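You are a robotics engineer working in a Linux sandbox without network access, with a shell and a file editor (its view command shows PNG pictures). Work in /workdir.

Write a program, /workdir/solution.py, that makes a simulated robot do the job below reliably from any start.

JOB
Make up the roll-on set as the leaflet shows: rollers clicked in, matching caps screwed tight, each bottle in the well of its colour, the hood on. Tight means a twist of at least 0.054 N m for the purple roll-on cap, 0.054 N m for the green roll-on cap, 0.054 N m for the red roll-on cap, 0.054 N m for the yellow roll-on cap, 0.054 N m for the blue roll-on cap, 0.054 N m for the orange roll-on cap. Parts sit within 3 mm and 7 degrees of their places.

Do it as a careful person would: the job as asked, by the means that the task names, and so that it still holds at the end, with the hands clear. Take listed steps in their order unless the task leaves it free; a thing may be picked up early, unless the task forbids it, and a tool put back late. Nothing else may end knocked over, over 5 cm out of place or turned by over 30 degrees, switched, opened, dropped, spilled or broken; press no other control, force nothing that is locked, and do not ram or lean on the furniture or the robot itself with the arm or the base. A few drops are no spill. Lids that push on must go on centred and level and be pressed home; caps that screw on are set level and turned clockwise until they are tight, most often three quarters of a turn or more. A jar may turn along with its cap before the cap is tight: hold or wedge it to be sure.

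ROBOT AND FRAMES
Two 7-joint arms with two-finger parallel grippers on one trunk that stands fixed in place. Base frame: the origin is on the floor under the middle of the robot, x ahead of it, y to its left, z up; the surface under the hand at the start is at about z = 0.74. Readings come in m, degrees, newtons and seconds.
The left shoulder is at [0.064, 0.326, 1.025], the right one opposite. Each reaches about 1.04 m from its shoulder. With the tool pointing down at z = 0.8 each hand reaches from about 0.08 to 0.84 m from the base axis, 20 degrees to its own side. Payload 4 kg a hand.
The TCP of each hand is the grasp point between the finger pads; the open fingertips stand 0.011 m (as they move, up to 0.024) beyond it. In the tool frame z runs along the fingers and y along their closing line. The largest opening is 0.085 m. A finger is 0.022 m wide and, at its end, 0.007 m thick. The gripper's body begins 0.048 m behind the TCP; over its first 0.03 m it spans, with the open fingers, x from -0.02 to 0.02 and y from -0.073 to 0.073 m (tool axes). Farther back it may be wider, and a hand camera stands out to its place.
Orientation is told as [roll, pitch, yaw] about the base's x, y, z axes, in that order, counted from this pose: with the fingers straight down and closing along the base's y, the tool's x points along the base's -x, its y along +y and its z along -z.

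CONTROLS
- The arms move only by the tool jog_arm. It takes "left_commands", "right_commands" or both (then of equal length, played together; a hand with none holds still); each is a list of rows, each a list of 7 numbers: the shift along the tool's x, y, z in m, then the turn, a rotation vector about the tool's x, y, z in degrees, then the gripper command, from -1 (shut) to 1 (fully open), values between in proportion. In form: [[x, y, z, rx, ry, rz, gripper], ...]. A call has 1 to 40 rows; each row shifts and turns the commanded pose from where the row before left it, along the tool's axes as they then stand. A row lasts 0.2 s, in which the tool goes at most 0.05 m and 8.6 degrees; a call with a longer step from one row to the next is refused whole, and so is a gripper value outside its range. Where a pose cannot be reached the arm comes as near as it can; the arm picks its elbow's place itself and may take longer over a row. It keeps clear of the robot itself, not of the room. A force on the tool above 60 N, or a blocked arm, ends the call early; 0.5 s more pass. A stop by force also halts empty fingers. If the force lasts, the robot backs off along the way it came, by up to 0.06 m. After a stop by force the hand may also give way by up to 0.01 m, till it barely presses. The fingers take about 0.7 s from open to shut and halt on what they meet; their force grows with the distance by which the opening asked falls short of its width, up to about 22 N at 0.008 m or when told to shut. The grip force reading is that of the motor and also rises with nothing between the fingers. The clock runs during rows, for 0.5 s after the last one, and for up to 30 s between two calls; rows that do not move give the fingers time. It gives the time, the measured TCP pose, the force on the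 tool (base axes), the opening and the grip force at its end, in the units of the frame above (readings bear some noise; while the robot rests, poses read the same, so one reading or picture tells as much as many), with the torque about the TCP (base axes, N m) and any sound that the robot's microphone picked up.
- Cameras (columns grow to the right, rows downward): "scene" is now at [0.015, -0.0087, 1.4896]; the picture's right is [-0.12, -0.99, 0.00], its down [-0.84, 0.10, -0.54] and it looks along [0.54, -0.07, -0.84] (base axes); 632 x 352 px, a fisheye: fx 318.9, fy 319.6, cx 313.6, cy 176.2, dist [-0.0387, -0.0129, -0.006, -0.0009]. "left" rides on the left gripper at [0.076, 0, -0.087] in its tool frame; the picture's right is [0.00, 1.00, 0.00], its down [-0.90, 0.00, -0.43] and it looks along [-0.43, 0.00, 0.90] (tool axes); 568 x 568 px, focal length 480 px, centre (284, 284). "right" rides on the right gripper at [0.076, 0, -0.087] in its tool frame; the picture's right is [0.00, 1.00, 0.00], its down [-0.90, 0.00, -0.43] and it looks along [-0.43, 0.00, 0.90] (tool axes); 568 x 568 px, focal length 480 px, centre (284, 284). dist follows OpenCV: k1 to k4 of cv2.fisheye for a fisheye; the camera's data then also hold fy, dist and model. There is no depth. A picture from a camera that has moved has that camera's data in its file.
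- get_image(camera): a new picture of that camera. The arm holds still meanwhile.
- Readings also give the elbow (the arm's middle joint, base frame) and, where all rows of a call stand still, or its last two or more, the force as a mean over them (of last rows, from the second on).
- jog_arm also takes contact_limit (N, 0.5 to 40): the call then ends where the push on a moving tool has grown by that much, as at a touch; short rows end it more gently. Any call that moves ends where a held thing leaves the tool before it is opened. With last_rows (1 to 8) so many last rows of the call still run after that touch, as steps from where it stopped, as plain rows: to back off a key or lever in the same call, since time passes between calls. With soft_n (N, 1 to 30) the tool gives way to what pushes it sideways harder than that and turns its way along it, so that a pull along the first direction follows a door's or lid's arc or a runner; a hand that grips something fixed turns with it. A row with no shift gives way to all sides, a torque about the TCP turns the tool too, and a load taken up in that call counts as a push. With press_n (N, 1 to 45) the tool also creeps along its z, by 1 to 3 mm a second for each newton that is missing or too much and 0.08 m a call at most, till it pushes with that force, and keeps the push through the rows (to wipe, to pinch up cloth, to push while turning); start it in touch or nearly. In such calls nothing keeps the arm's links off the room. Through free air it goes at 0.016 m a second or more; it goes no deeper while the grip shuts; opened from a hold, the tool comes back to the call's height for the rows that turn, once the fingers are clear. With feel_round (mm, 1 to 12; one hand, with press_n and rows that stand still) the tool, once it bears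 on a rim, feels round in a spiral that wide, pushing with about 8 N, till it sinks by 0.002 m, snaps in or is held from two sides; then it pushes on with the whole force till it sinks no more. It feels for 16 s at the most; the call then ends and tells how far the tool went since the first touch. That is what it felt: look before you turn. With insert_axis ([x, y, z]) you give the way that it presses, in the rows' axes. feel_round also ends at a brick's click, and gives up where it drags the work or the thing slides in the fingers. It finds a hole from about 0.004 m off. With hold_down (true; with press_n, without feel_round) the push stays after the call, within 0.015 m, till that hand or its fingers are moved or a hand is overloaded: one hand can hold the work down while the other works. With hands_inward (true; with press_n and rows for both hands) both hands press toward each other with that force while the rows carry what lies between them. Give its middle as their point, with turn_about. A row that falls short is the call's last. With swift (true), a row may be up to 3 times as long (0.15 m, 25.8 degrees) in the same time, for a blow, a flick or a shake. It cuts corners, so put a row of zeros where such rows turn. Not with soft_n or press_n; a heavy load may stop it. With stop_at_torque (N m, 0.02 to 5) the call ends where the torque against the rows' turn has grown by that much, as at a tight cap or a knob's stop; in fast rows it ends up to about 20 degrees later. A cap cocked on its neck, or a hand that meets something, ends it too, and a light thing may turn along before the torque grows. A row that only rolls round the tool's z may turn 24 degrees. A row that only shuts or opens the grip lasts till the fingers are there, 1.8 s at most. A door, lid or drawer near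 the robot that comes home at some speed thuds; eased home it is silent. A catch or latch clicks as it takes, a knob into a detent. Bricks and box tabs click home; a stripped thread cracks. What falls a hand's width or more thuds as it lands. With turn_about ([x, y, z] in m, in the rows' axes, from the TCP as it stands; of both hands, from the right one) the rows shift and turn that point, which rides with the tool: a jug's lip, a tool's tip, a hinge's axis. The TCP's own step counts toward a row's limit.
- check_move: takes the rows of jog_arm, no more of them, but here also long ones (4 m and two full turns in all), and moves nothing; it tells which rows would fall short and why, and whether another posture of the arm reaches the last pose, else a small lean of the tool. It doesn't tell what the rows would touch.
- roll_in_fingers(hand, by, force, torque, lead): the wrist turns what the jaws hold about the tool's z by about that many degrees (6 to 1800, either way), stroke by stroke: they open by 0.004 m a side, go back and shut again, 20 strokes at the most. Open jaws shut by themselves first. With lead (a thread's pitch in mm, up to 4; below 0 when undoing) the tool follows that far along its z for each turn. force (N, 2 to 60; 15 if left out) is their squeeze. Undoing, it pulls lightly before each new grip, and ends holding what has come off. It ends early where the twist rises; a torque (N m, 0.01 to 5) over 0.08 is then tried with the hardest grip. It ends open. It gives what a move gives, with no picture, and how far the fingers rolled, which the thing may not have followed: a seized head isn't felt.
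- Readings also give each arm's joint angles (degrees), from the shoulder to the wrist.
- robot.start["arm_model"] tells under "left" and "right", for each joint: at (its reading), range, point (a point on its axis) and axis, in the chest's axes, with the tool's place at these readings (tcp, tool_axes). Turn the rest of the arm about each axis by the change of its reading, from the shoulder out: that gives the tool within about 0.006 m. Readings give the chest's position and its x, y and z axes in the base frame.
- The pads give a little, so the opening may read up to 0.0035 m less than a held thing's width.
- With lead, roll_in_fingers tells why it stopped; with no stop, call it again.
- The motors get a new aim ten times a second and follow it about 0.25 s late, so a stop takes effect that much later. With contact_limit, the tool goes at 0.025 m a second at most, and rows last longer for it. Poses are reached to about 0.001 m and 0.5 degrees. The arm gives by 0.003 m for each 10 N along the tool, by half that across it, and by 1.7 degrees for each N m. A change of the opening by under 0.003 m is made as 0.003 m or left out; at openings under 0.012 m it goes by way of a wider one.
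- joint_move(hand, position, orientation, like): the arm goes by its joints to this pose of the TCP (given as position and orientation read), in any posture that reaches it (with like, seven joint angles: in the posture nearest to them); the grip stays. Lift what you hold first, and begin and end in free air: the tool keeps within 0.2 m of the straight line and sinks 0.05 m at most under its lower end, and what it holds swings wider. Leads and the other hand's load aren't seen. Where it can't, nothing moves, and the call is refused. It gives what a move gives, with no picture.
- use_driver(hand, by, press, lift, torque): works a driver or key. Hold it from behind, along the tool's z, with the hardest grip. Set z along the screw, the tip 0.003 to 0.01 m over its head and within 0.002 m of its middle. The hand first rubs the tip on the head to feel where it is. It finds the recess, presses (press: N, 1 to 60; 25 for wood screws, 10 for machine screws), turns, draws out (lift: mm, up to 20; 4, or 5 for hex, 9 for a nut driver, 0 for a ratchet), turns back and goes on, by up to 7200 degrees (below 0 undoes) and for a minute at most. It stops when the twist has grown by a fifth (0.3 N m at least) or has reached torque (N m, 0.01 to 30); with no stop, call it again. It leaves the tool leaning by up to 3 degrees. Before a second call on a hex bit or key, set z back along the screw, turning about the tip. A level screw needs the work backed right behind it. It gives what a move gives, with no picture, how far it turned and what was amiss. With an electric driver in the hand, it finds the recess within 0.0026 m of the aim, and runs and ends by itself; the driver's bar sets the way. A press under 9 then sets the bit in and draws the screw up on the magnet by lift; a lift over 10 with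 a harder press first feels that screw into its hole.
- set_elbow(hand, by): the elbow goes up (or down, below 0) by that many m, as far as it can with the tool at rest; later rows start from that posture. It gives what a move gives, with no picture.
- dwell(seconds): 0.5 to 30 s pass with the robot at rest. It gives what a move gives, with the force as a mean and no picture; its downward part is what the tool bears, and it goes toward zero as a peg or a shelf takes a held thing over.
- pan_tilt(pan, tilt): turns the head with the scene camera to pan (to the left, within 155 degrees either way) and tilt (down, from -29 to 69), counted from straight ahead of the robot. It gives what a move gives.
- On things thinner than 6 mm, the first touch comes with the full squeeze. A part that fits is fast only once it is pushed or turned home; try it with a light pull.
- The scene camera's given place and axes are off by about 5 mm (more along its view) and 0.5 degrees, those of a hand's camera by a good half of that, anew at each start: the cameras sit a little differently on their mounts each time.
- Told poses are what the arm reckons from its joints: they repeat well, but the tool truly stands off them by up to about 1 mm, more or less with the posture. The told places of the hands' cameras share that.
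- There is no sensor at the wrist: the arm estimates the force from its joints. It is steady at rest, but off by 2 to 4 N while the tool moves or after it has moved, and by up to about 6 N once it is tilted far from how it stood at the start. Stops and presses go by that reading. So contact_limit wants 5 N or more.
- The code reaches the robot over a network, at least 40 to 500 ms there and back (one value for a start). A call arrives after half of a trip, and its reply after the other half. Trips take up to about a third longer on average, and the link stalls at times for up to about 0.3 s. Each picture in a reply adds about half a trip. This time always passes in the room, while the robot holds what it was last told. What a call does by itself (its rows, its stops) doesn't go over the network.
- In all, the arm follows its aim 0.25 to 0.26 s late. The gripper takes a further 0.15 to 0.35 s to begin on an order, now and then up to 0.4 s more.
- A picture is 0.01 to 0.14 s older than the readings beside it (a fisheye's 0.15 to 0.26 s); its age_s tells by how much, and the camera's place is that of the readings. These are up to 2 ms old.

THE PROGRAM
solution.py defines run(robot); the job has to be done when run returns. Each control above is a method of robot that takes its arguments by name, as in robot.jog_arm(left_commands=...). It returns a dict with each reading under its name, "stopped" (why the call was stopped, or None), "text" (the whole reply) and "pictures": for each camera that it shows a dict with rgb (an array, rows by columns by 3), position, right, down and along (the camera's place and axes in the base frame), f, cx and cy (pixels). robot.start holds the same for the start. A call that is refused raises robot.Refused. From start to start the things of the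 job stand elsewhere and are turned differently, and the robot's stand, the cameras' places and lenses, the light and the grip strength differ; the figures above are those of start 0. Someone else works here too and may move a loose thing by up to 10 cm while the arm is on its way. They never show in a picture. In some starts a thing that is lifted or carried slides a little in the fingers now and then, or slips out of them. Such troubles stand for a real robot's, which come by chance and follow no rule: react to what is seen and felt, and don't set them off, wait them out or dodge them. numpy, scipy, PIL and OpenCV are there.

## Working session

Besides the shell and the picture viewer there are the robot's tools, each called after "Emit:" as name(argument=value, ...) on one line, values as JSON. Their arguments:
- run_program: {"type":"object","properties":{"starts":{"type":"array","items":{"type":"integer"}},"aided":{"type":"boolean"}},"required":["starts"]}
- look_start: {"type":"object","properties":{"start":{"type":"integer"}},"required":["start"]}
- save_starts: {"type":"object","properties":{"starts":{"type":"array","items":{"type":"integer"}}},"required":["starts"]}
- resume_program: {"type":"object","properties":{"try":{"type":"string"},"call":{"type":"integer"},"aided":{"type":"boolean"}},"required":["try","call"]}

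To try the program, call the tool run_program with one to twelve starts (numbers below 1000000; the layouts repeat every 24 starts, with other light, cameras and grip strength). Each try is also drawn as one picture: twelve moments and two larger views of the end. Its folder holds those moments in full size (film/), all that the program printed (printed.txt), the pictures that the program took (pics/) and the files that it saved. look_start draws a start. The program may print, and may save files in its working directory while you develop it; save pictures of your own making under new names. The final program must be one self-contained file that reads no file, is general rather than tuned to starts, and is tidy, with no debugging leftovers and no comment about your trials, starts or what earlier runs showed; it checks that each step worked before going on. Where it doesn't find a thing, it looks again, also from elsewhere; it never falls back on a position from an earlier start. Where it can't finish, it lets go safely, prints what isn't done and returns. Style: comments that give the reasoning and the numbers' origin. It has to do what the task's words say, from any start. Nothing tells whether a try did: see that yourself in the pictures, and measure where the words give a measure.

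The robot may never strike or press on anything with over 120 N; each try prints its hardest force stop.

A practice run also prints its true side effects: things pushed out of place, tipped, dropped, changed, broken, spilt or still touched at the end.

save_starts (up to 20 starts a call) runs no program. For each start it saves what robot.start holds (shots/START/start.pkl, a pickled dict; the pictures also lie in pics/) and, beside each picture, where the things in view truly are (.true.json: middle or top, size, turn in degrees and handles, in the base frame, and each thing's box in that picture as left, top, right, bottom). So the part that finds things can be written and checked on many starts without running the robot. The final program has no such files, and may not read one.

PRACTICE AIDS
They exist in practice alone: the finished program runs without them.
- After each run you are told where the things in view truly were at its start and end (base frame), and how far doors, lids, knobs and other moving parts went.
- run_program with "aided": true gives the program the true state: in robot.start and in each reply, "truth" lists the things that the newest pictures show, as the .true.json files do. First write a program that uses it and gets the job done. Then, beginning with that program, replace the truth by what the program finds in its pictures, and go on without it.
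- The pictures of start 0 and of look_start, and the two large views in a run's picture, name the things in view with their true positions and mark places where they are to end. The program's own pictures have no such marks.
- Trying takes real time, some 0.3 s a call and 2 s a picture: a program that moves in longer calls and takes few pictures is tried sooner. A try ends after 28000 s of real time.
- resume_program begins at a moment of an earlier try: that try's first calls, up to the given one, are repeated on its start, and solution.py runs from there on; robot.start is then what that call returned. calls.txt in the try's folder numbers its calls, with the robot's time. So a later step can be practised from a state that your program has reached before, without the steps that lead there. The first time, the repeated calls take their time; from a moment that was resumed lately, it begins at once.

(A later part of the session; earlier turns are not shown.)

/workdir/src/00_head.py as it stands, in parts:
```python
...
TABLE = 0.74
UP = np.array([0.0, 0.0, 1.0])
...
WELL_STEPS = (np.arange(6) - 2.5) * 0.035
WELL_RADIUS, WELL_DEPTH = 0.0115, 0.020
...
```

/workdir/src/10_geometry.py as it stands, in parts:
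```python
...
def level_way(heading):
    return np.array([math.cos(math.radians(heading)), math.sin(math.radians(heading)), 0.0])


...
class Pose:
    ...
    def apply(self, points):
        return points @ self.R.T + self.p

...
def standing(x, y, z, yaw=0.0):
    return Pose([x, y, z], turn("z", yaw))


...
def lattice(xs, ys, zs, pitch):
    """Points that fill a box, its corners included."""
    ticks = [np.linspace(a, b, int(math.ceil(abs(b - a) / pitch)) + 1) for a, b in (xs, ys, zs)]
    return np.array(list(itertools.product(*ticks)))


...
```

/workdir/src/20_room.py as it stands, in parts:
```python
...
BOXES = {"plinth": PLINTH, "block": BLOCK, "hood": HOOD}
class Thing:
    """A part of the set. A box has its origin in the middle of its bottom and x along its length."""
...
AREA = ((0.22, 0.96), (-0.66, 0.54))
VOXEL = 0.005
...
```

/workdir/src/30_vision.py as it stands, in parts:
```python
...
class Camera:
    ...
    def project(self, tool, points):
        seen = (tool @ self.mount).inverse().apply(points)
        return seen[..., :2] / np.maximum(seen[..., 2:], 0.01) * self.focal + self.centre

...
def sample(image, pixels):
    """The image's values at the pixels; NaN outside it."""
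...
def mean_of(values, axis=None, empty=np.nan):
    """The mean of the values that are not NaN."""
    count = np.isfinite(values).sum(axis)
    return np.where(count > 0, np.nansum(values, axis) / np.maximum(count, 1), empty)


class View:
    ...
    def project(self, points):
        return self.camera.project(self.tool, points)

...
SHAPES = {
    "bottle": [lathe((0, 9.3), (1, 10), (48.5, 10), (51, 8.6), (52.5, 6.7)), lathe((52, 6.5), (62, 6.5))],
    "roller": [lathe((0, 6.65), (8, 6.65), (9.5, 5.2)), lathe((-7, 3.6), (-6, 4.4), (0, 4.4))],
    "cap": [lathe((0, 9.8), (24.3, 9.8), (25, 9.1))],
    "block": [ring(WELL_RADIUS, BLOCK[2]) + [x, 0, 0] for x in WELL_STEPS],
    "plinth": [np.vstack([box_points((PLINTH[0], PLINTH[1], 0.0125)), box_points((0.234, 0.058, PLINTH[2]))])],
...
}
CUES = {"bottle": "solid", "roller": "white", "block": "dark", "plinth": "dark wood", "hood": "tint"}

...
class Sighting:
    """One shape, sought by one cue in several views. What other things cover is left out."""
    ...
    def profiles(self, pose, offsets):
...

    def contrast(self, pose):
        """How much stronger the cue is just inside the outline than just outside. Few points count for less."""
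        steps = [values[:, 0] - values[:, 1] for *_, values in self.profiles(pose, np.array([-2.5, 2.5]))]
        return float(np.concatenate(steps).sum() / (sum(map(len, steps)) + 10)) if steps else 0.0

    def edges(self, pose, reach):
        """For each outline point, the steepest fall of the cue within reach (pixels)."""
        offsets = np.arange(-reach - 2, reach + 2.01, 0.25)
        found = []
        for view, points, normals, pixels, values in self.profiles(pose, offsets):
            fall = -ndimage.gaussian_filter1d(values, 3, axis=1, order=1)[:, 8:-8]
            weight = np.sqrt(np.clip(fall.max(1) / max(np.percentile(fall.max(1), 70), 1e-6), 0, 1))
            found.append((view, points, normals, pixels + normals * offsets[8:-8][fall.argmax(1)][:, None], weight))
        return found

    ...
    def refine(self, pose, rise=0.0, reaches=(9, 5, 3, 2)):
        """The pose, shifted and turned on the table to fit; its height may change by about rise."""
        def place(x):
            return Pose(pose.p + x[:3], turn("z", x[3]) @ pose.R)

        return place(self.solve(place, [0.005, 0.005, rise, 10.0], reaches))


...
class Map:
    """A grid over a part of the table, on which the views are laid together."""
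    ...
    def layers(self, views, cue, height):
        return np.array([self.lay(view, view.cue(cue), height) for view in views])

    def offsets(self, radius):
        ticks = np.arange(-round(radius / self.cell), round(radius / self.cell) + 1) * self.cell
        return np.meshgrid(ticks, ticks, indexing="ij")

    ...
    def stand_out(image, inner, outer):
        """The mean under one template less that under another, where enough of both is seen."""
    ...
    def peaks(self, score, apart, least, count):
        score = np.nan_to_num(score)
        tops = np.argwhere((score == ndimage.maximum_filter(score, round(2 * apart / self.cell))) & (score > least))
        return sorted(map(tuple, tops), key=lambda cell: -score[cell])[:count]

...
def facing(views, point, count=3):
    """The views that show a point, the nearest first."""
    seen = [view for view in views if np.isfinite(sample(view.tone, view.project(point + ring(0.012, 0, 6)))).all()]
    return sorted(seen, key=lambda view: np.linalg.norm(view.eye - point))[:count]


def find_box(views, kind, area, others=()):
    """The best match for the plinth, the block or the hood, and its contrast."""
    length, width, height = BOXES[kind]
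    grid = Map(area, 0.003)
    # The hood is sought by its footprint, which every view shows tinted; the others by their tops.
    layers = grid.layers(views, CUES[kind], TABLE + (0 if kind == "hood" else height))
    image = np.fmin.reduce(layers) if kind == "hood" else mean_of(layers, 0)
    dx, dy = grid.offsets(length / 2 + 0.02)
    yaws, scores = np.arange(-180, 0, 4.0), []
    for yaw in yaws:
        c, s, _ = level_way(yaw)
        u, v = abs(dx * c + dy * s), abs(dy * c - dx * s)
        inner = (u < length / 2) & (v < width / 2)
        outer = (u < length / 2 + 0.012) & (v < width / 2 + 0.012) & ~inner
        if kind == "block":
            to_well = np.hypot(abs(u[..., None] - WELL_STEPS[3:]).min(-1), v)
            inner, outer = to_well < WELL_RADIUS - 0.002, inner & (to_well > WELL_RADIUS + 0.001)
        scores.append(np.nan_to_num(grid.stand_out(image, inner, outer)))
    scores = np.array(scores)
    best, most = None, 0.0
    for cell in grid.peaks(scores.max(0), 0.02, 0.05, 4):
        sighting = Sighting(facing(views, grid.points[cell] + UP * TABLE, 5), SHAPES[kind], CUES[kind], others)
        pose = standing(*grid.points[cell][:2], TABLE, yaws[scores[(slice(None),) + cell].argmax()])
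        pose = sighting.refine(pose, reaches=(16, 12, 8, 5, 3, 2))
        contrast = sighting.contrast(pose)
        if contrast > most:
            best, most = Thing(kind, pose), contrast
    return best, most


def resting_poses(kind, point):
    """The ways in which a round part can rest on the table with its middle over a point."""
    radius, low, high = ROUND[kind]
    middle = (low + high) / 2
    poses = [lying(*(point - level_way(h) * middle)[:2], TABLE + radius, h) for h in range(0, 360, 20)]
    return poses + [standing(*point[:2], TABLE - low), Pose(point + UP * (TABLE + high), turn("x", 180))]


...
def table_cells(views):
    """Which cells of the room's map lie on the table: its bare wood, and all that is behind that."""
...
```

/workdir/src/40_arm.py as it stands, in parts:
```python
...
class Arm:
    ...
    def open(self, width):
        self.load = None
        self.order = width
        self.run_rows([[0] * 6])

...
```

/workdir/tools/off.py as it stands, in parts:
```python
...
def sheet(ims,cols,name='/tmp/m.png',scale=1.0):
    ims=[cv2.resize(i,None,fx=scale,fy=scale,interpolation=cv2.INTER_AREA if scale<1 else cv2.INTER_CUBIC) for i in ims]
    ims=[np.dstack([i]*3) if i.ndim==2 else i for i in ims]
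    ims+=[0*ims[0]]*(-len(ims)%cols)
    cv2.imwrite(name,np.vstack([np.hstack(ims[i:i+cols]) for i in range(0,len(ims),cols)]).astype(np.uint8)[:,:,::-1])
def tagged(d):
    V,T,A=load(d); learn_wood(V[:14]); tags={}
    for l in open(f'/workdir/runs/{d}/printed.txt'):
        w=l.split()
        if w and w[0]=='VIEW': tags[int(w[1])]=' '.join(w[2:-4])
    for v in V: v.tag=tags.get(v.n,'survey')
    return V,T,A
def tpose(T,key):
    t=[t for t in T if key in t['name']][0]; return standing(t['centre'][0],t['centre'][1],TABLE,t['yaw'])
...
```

View /tmp/m1.png

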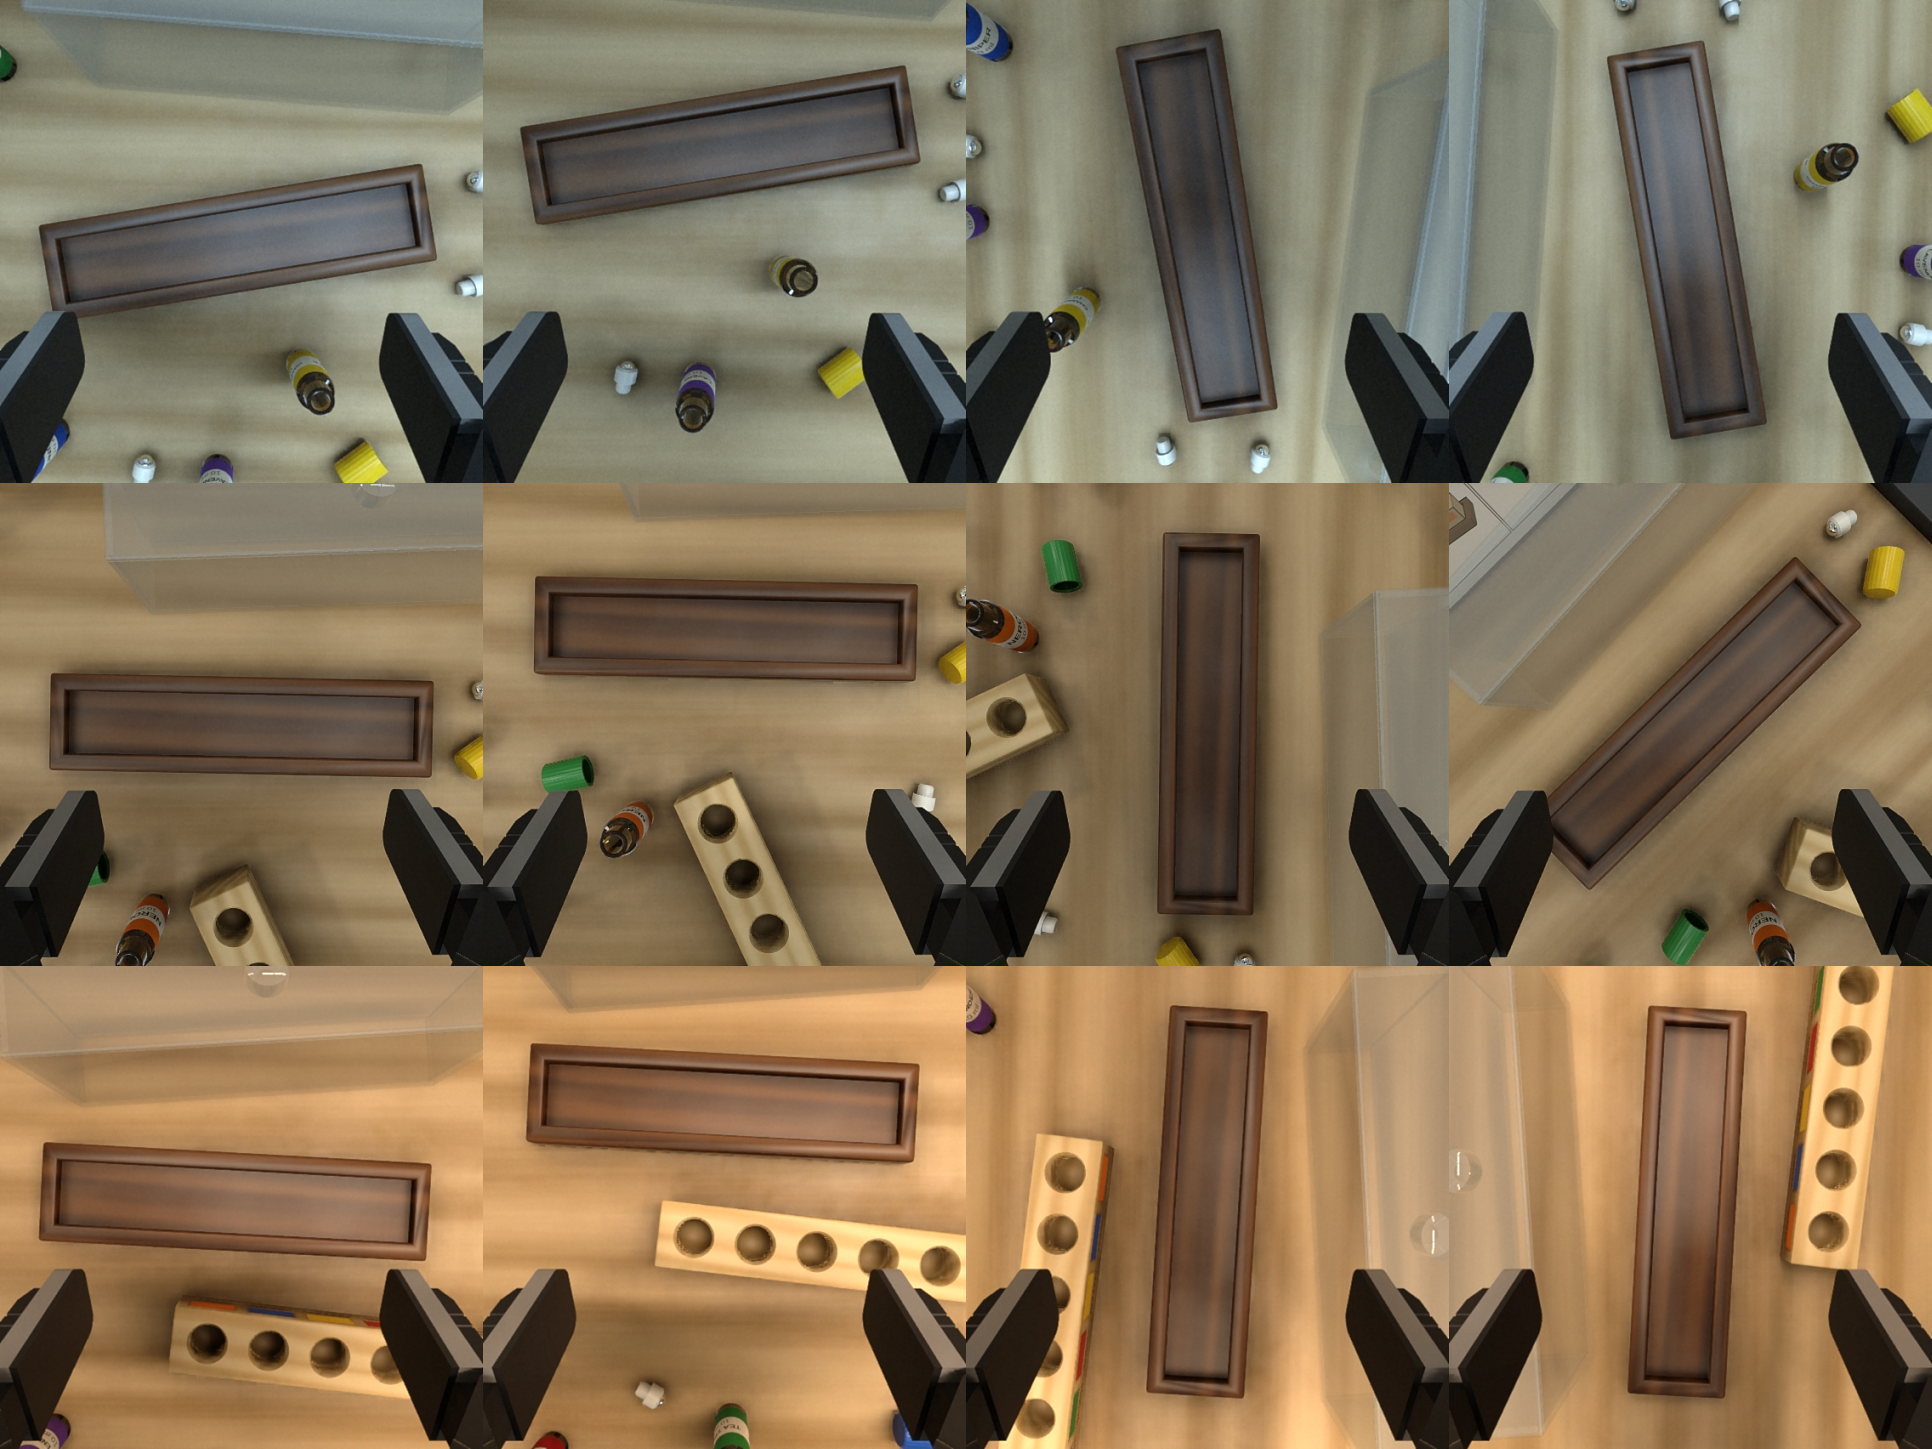

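View /tmp/m2.png

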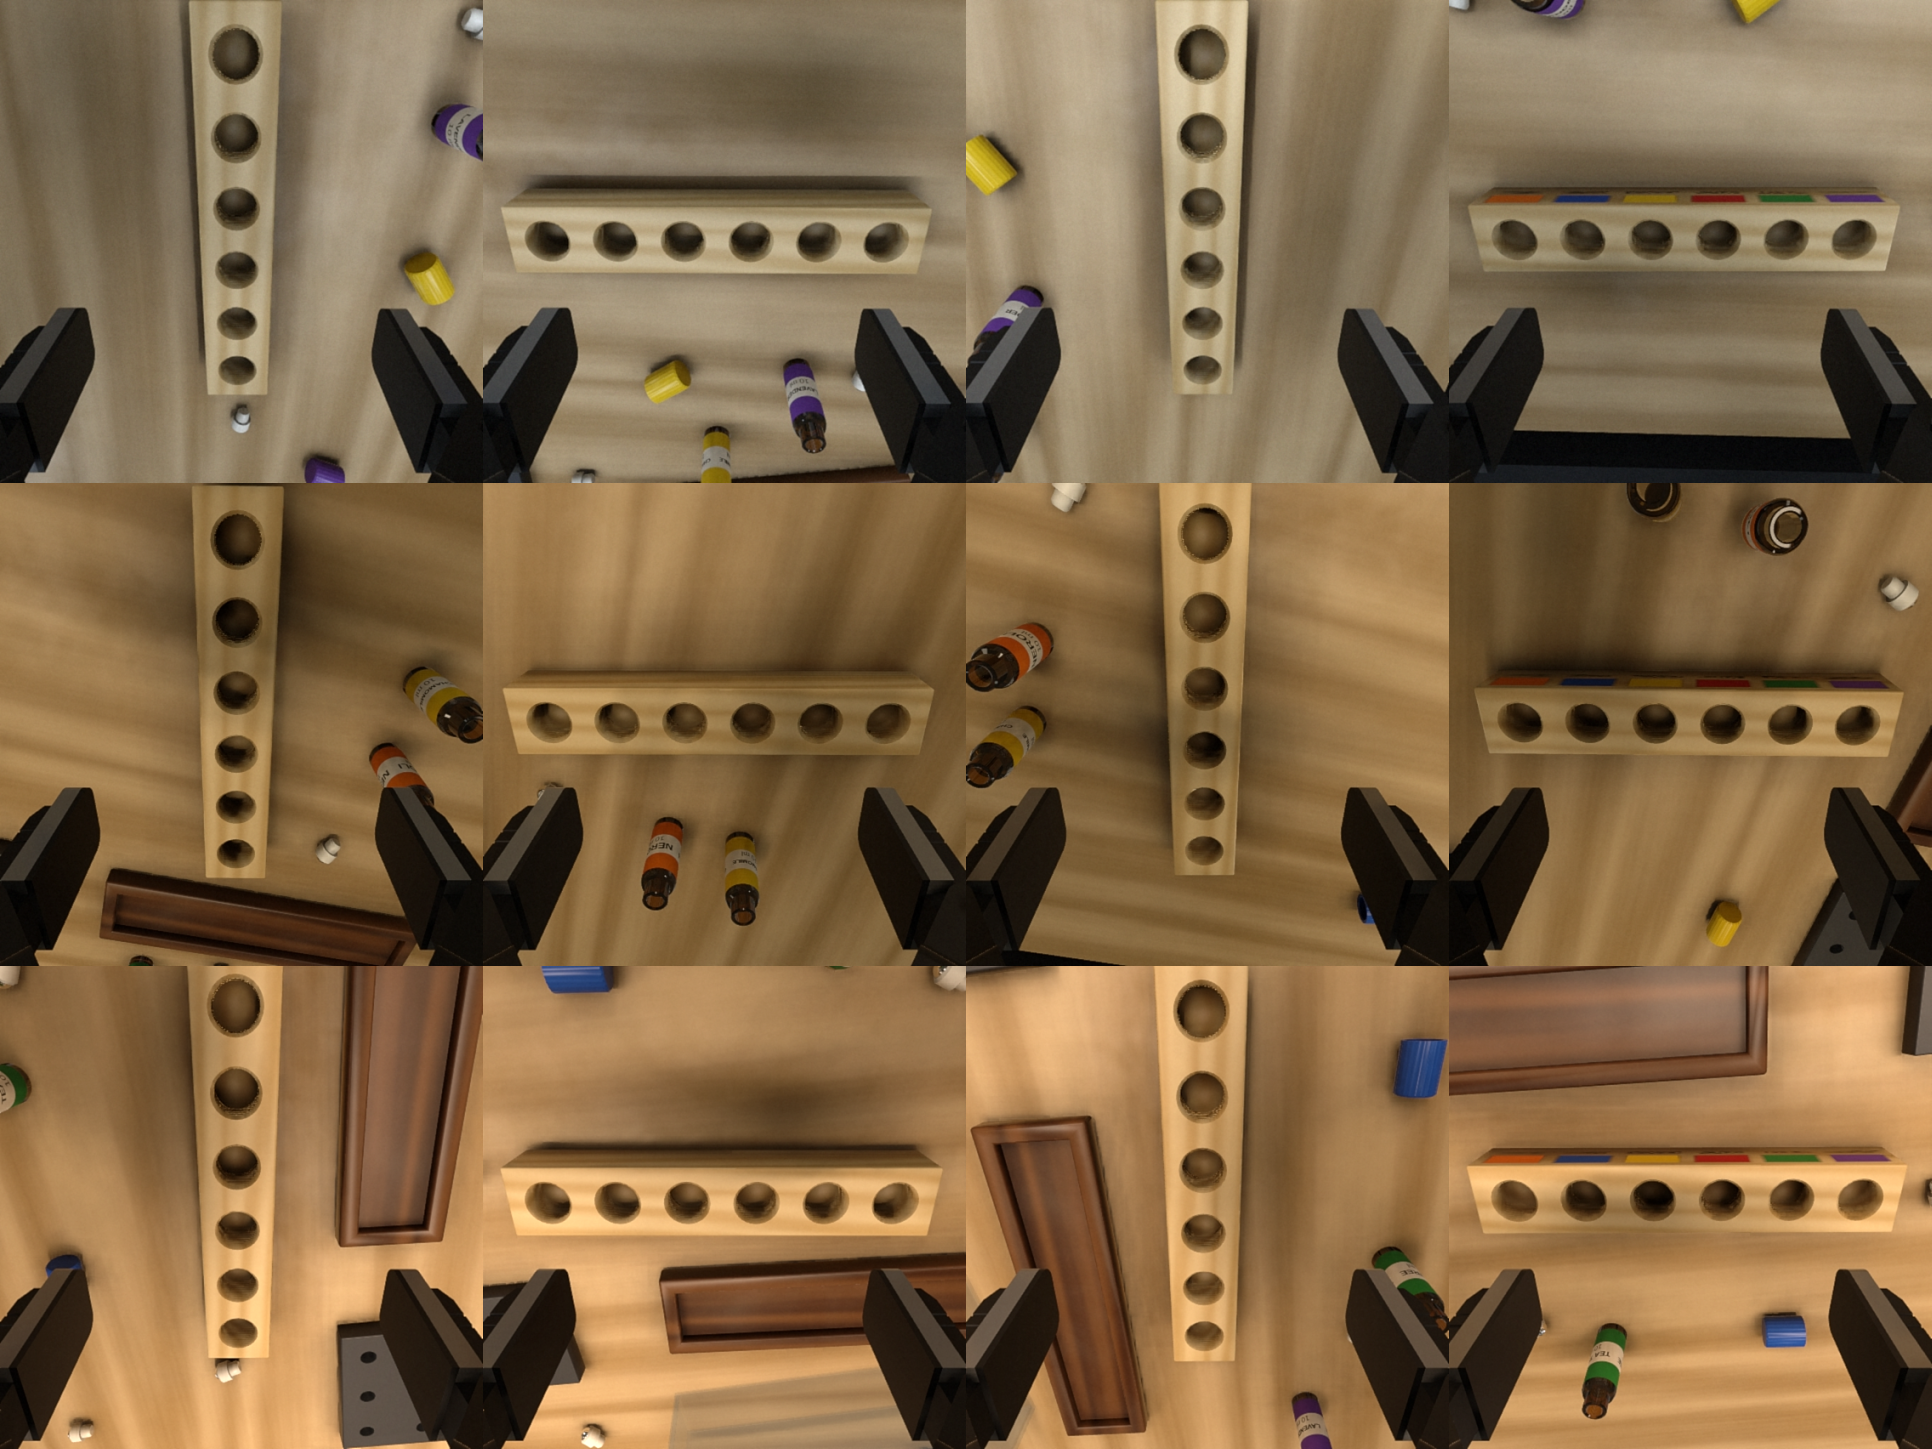

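View /tmp/m.png

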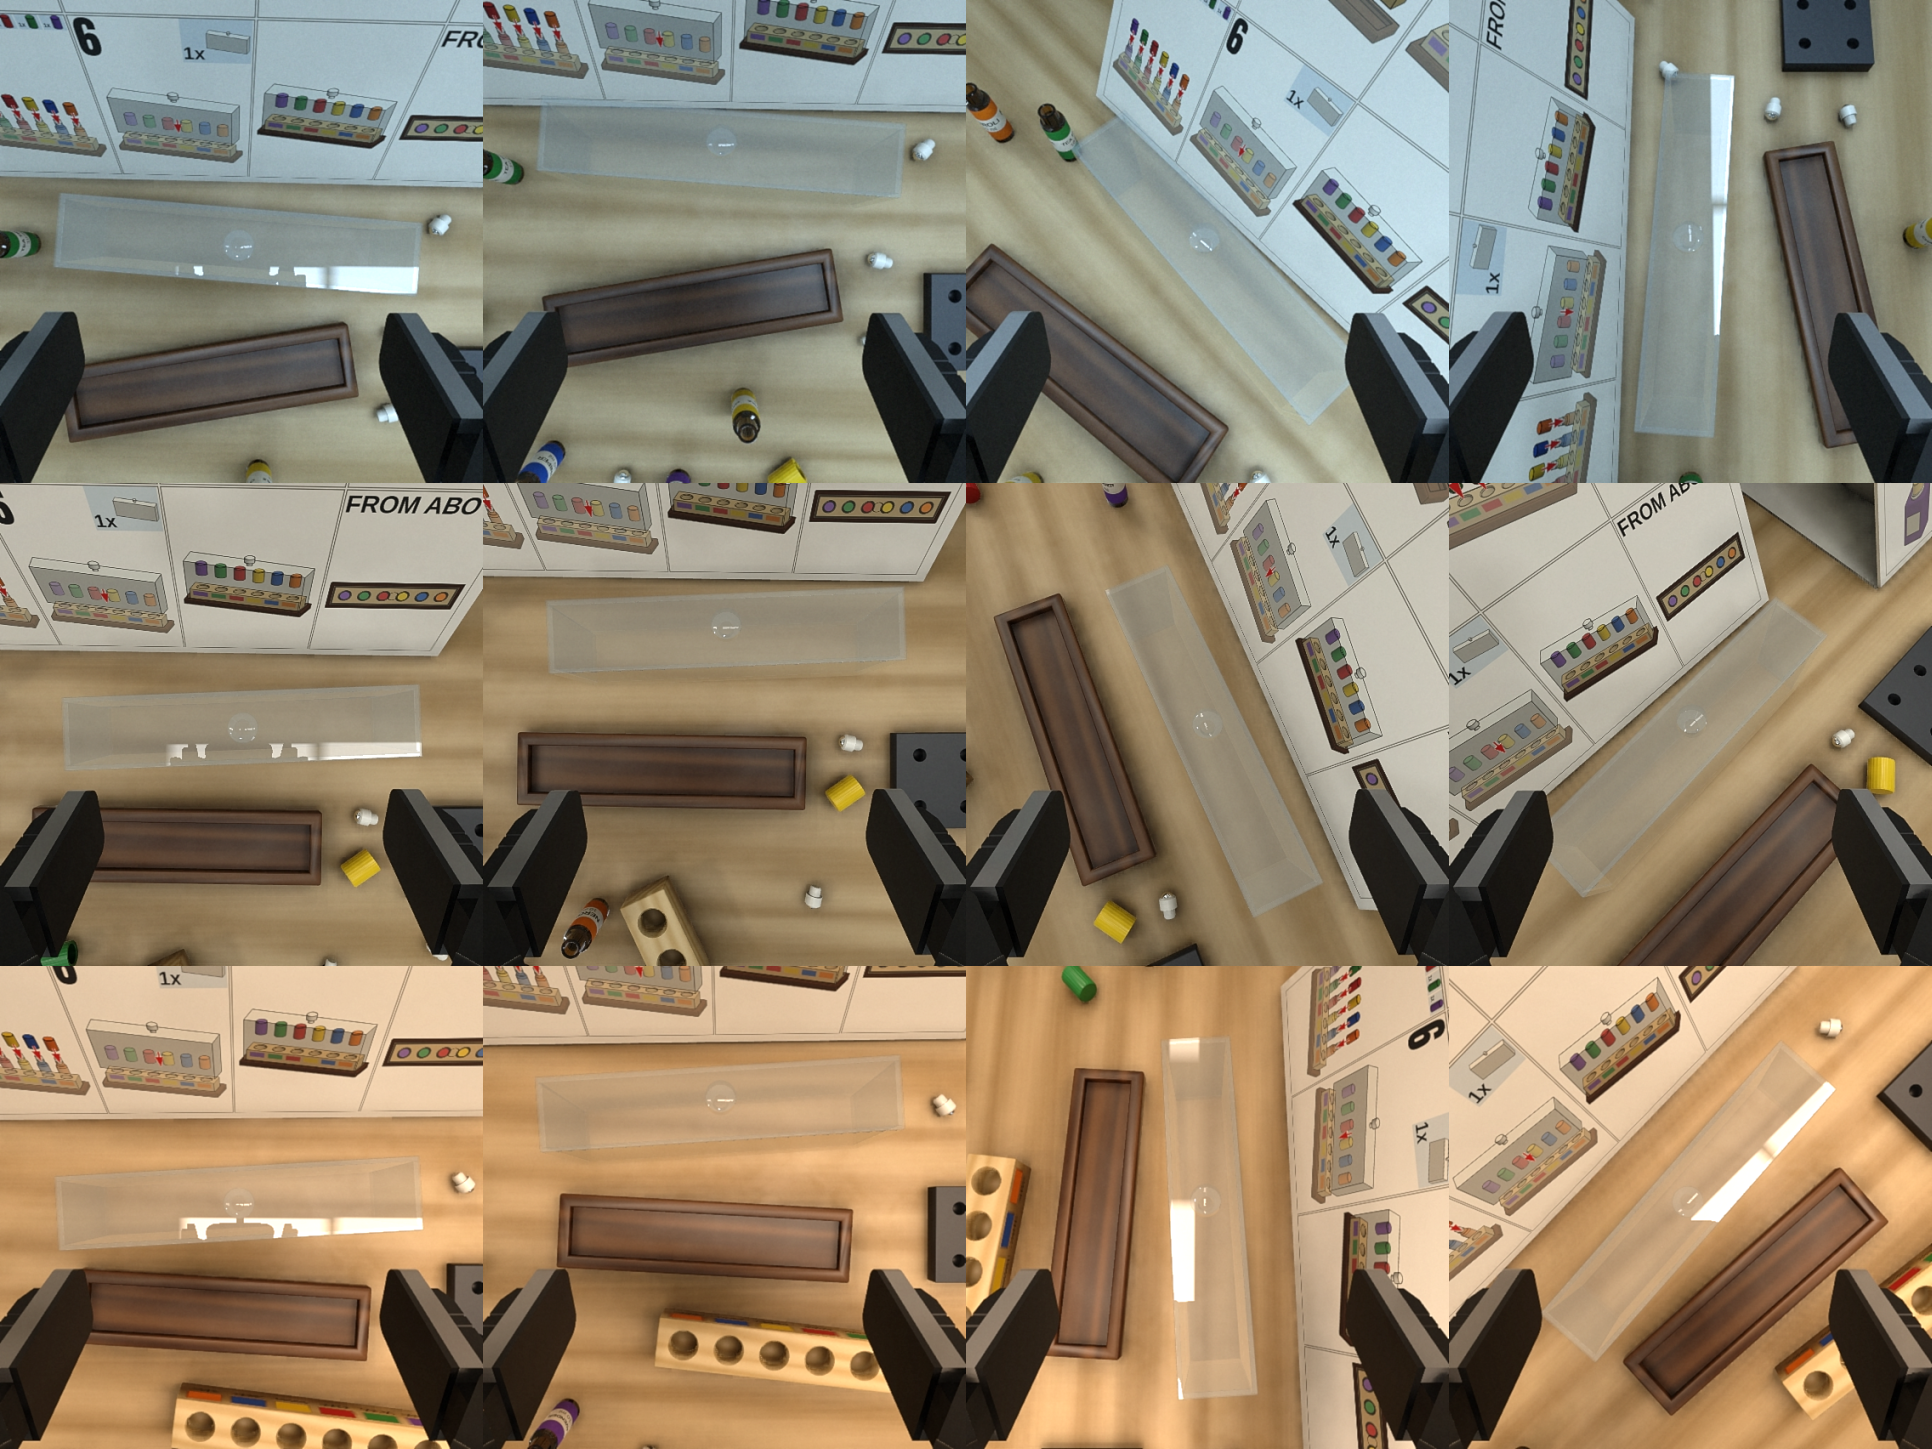

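```bash
cd /workdir && python3 - <<'E'
p='src/30_vision.py'; s=open(p).read()
s=s.replace('"block": "dark", "plinth": "dark wood", "hood": "tint"}','"block": "dark", "plinth": "dark", "hood": "tint"}')
a=s.index('    def contrast(self, pose):'); b=s.index('    def edges(self')
s=s[:a]+'''    def contrast(self, pose):
        """How much stronger the cue is just inside the outline than just outside.
        It counts for less where few points are seen, or where only a part of the shape's length fits."""
        found = [(points, values[:, 0] - values[:, 1])
                 for _, points, _, _, values in self.profiles(pose, np.array([-2.5, 2.5]))]
        if not found:
            return 0.0
        points, steps = (np.concatenate(column) for column in zip(*found))
        along = points[:, np.ptp(points, axis=0).argmax()]
        sixth = np.digitize(along, np.linspace(along.min(), along.max(), 7)[1:-1])
        means = ndimage.mean(steps, sixth, np.unique(sixth))
        return float((means.mean() - means.std() / 2) * len(steps) / (len(steps) + 10))

'''+s[b:]
a=s.index('def find_box('); b=s.index('def resting_poses')
s=s[:a]+'''def find_box(views, kind, others):
    """The best match for the plinth, the block or the hood, and its contrast."""
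    length, width, height = BOXES[kind]
    grid = Map(AREA, VOXEL)
    # The hood is sought by its footprint, which every view shows tinted; the others by their tops.
    if kind == "hood":
        image = np.fmin.reduce(grid.layers(views, "tint", TABLE))
    else:
        image = mean_of(grid.layers(views, "dark" if kind == "block" else "dark wood", TABLE + height), 0)
    table = table_cells(views)
    image[~table] = np.nan
    dx, dy = grid.offsets(length / 2 + 0.02)
    yaws, scores = np.arange(-180, 0, 3.0), []
    for yaw in yaws:
        c, s, _ = level_way(yaw)
        u, v = abs(dx * c + dy * s) - length / 2, abs(dy * c - dx * s) - width / 2
        inner = (u < 0) & (v < 0)
        rim = (u < 0.012) & (v < 0.012) & ~inner
        if kind == "block":
            to_well = np.hypot(abs(u[..., None] + length / 2 - WELL_STEPS[3:]).min(-1), v + width / 2)
            score = grid.stand_out(image, to_well < WELL_RADIUS - 0.002, inner & (to_well > WELL_RADIUS + 0.001))
        else:
            score = grid.stand_out(image, inner, rim) + grid.stand_out(image, inner & (u > -0.02), rim & (v < 0))
        scores.append(np.nan_to_num(score) * table)
    scores = np.array(scores)
    found = [(None, 0.0)]
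    for cell in grid.peaks(scores.max(0), 0.02, 0.05, 5):
        sighting = Sighting(facing(views, grid.points[cell] + UP * TABLE, 5), SHAPES[kind], CUES[kind], others)
        pose = standing(*grid.points[cell][:2], TABLE, yaws[scores[(slice(None),) + cell].argmax()])
        pose = sighting.refine(pose, reaches=(16, 12, 8, 5, 3, 2))
        found.append((Thing(kind, pose), sighting.contrast(pose), scores.max(0)[cell]))
    return found[1:]


'''+s[b:]
open(p,'w').write(s)
E
cat > /tmp/t1.py <<'E'
exec(open('/workdir/tools/off.py').read())
def near(T,key,p):
    c=[t for t in T if key in t['name']]
    if not c: return -1
    t=min(c,key=lambda t:np.linalg.norm(np.array(t['centre'][:2])-p[:2])); return 1000*np.linalg.norm(np.array(t['centre'][:2])-p[:2])
for d in sys.argv[1:]:
    t0=time.time(); V,T,A=tagged(d); S=V[:14]; print(d)
    for kind in ('block','plinth','hood'):
        F=find_box(S,kind,[])
        print('  ',kind,' '.join('%.0fmm/c%.2f/s%.2f'%(near(T,kind,b.pose.p),c,s) for b,c,s in F))
    print('%.1fs'%(time.time()-t0))
E
python3 /tmp/t1.py 016_start{0,1,3,6,7,9,11}
```

```text
016_start0
   block 4mm/c0.55/s0.72 38mm/c0.36/s0.62 31mm/c0.45/s0.59 673mm/c0.14/s0.52 700mm/c0.14/s0.49
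   plinth 2mm/c0.42/s0.77 623mm/c0.08/s0.52 600mm/c-0.03/s0.46 339mm/c0.07/s0.45 142mm/c0.03/s0.45
   hood 595mm/c0.03/s1.67 122mm/c-0.07/s1.55 228mm/c-0.01/s1.47 180mm/c0.04/s1.45 394mm/c-0.08/s1.44
15.9s
016_start1
   block 2mm/c0.55/s0.86 37mm/c0.37/s0.79 33mm/c0.38/s0.78 68mm/c0.25/s0.64 72mm/c0.28/s0.61
   plinth 261mm/c0.06/s0.59 21mm/c0.06/s0.58 549mm/c0.09/s0.47 594mm/c-0.04/s0.46 103mm/c0.00/s0.46
   hood 152mm/c0.80/s1.73 439mm/c-0.00/s1.55 171mm/c-0.10/s1.52 412mm/c0.79/s1.51 622mm/c-0.01/s1.39
16.7s
016_start3
   block 1mm/c0.71/s0.80 34mm/c0.53/s0.75 36mm/c0.44/s0.63 69mm/c0.36/s0.59 612mm/c0.12/s0.54
   plinth 1mm/c0.36/s0.68 584mm/c0.02/s0.49 594mm/c0.00/s0.45 281mm/c0.01/s0.45 102mm/c0.03/s0.45
   hood 129mm/c-0.01/s1.86 415mm/c0.01/s1.49 491mm/c-0.00/s1.47 217mm/c-0.01/s1.47 218mm/c-0.00/s1.45
16.6s
016_start6
   block 2mm/c0.72/s0.89 38mm/c0.47/s0.84 33mm/c0.47/s0.82 72mm/c0.33/s0.68 68mm/c0.30/s0.64
   plinth 6mm/c0.01/s0.80 78mm/c-0.02/s0.55 119mm/c0.01/s0.52 587mm/c0.03/s0.49 556mm/c0.08/s0.47
   hood 377mm/c1.01/s1.60 453mm/c0.01/s1.43 46mm/c0.26/s1.35 43mm/c0.23/s1.25 367mm/c0.02/s1.16
17.5s
016_start7
   block 2mm/c0.59/s0.67 33mm/c0.49/s0.62 37mm/c0.38/s0.60 71mm/c0.25/s0.51 705mm/c0.02/s0.50
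   plinth 3mm/c0.04/s0.68 614mm/c0.05/s0.53 328mm/c0.08/s0.49 518mm/c-0.00/s0.48 492mm/c0.12/s0.47
   hood 175mm/c0.37/s1.59 348mm/c0.03/s1.47 594mm/c-0.06/s1.47 460mm/c-0.00/s1.44 575mm/c0.06/s1.41
16.2s
016_start9
   block 3mm/c0.61/s0.95 37mm/c0.42/s0.78 32mm/c0.43/s0.77 68mm/c0.31/s0.67 71mm/c0.25/s0.64
   plinth 4mm/c0.22/s0.84 314mm/c0.10/s0.66 39mm/c0.01/s0.54 489mm/c0.00/s0.50 345mm/c0.04/s0.50
   hood 428mm/c0.12/s1.56 12mm/c0.29/s1.39 104mm/c0.00/s1.03 101mm/c-0.00/s1.01 154mm/c0.01/s0.92
16.5s
016_start11
   block 4mm/c0.66/s0.86 37mm/c0.42/s0.73 33mm/c0.42/s0.70 68mm/c0.29/s0.60 72mm/c0.30/s0.56
   plinth 4mm/c0.37/s0.62 368mm/c-0.01/s0.52 514mm/c0.04/s0.48 466mm/c-0.01/s0.48 534mm/c-0.02/s0.44
   hood 136mm/c0.90/s1.78 385mm/c0.58/s1.49 212mm/c0.39/s1.37 445mm/c0.81/s1.32 39mm/c0.23/s1.30
16.6s
```

```bash
cd /workdir && cat > /tmp/s.py <<'E'
exec(open('/workdir/tools/off.py').read())
ims=[]
for d in sys.argv[1:]:
    V,T,A=tagged(d); h=tpose(T,'hood'); S=V[:14]
    top=h.apply(lattice((-0.1,0.1),(-0.018,0.018),(0.094,0.094),0.004))
    foot=h.apply(lattice((-0.1,0.1),(-0.018,0.018),(0.0,0.0),0.004))
    paper=lattice((0.9,0.95),(-0.6,-0.45),(TABLE,TABLE),0.004)
    f=lambda P,vs:np.round(np.nanmedian(np.vstack([sample(v.tone,v.project(P))-v.camera.wood for v in vs]),0),2)
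    print(d,'top',f(top,[v for v in V if v.tag=='hood'][:1]),'foot',f(foot,S),'paper',f(paper,S),'wood',A['right'].camera.wood)
    v=facing(S,h.p,1)[0]
    t=v.tone-v.camera.wood
    ims+=[v.rgb,np.clip(np.nan_to_num(t[...,1]+t[...,2])*300+60,0,255).astype(np.uint8),np.clip(np.nan_to_num(t[...,0])*200+100,0,255).astype(np.uint8)]
sheet(ims,6,scale=0.55)
E
python3 /tmp/s.py 016_start{0,1,3,6,7,11}
```

```text
016_start0 top [0.   0.09 0.22] foot [-0.01  0.06  0.16] paper [0.41 0.11 0.3 ] wood [ 4.7471 -0.1048 -0.292 ]
016_start1 top [0.01 0.07 0.2 ] foot [-0.08  0.01  0.03] paper [0.31 0.13 0.35] wood [ 4.6656 -0.2068 -0.5635]
016_start3 top [0.09 0.07 0.2 ] foot [0.05 0.06 0.16] paper [-0.14  0.08  0.32] wood [ 4.7097 -0.1526 -0.4054]
016_start6 top [0.13 0.08 0.22] foot [-0.06  0.04  0.1 ] paper [0.4  0.13 0.35] wood [ 4.5895 -0.1513 -0.4415]
016_start7 top [-0.06  0.08  0.24] foot [0.   0.05 0.12] paper [0.3  0.12 0.36] wood [ 4.5348 -0.2376 -0.6608]
016_start11 top [0.05 0.07 0.21] foot [0.   0.02 0.03] paper [0.39 0.13 0.34] wood [ 4.8195 -0.2612 -0.6477]
```

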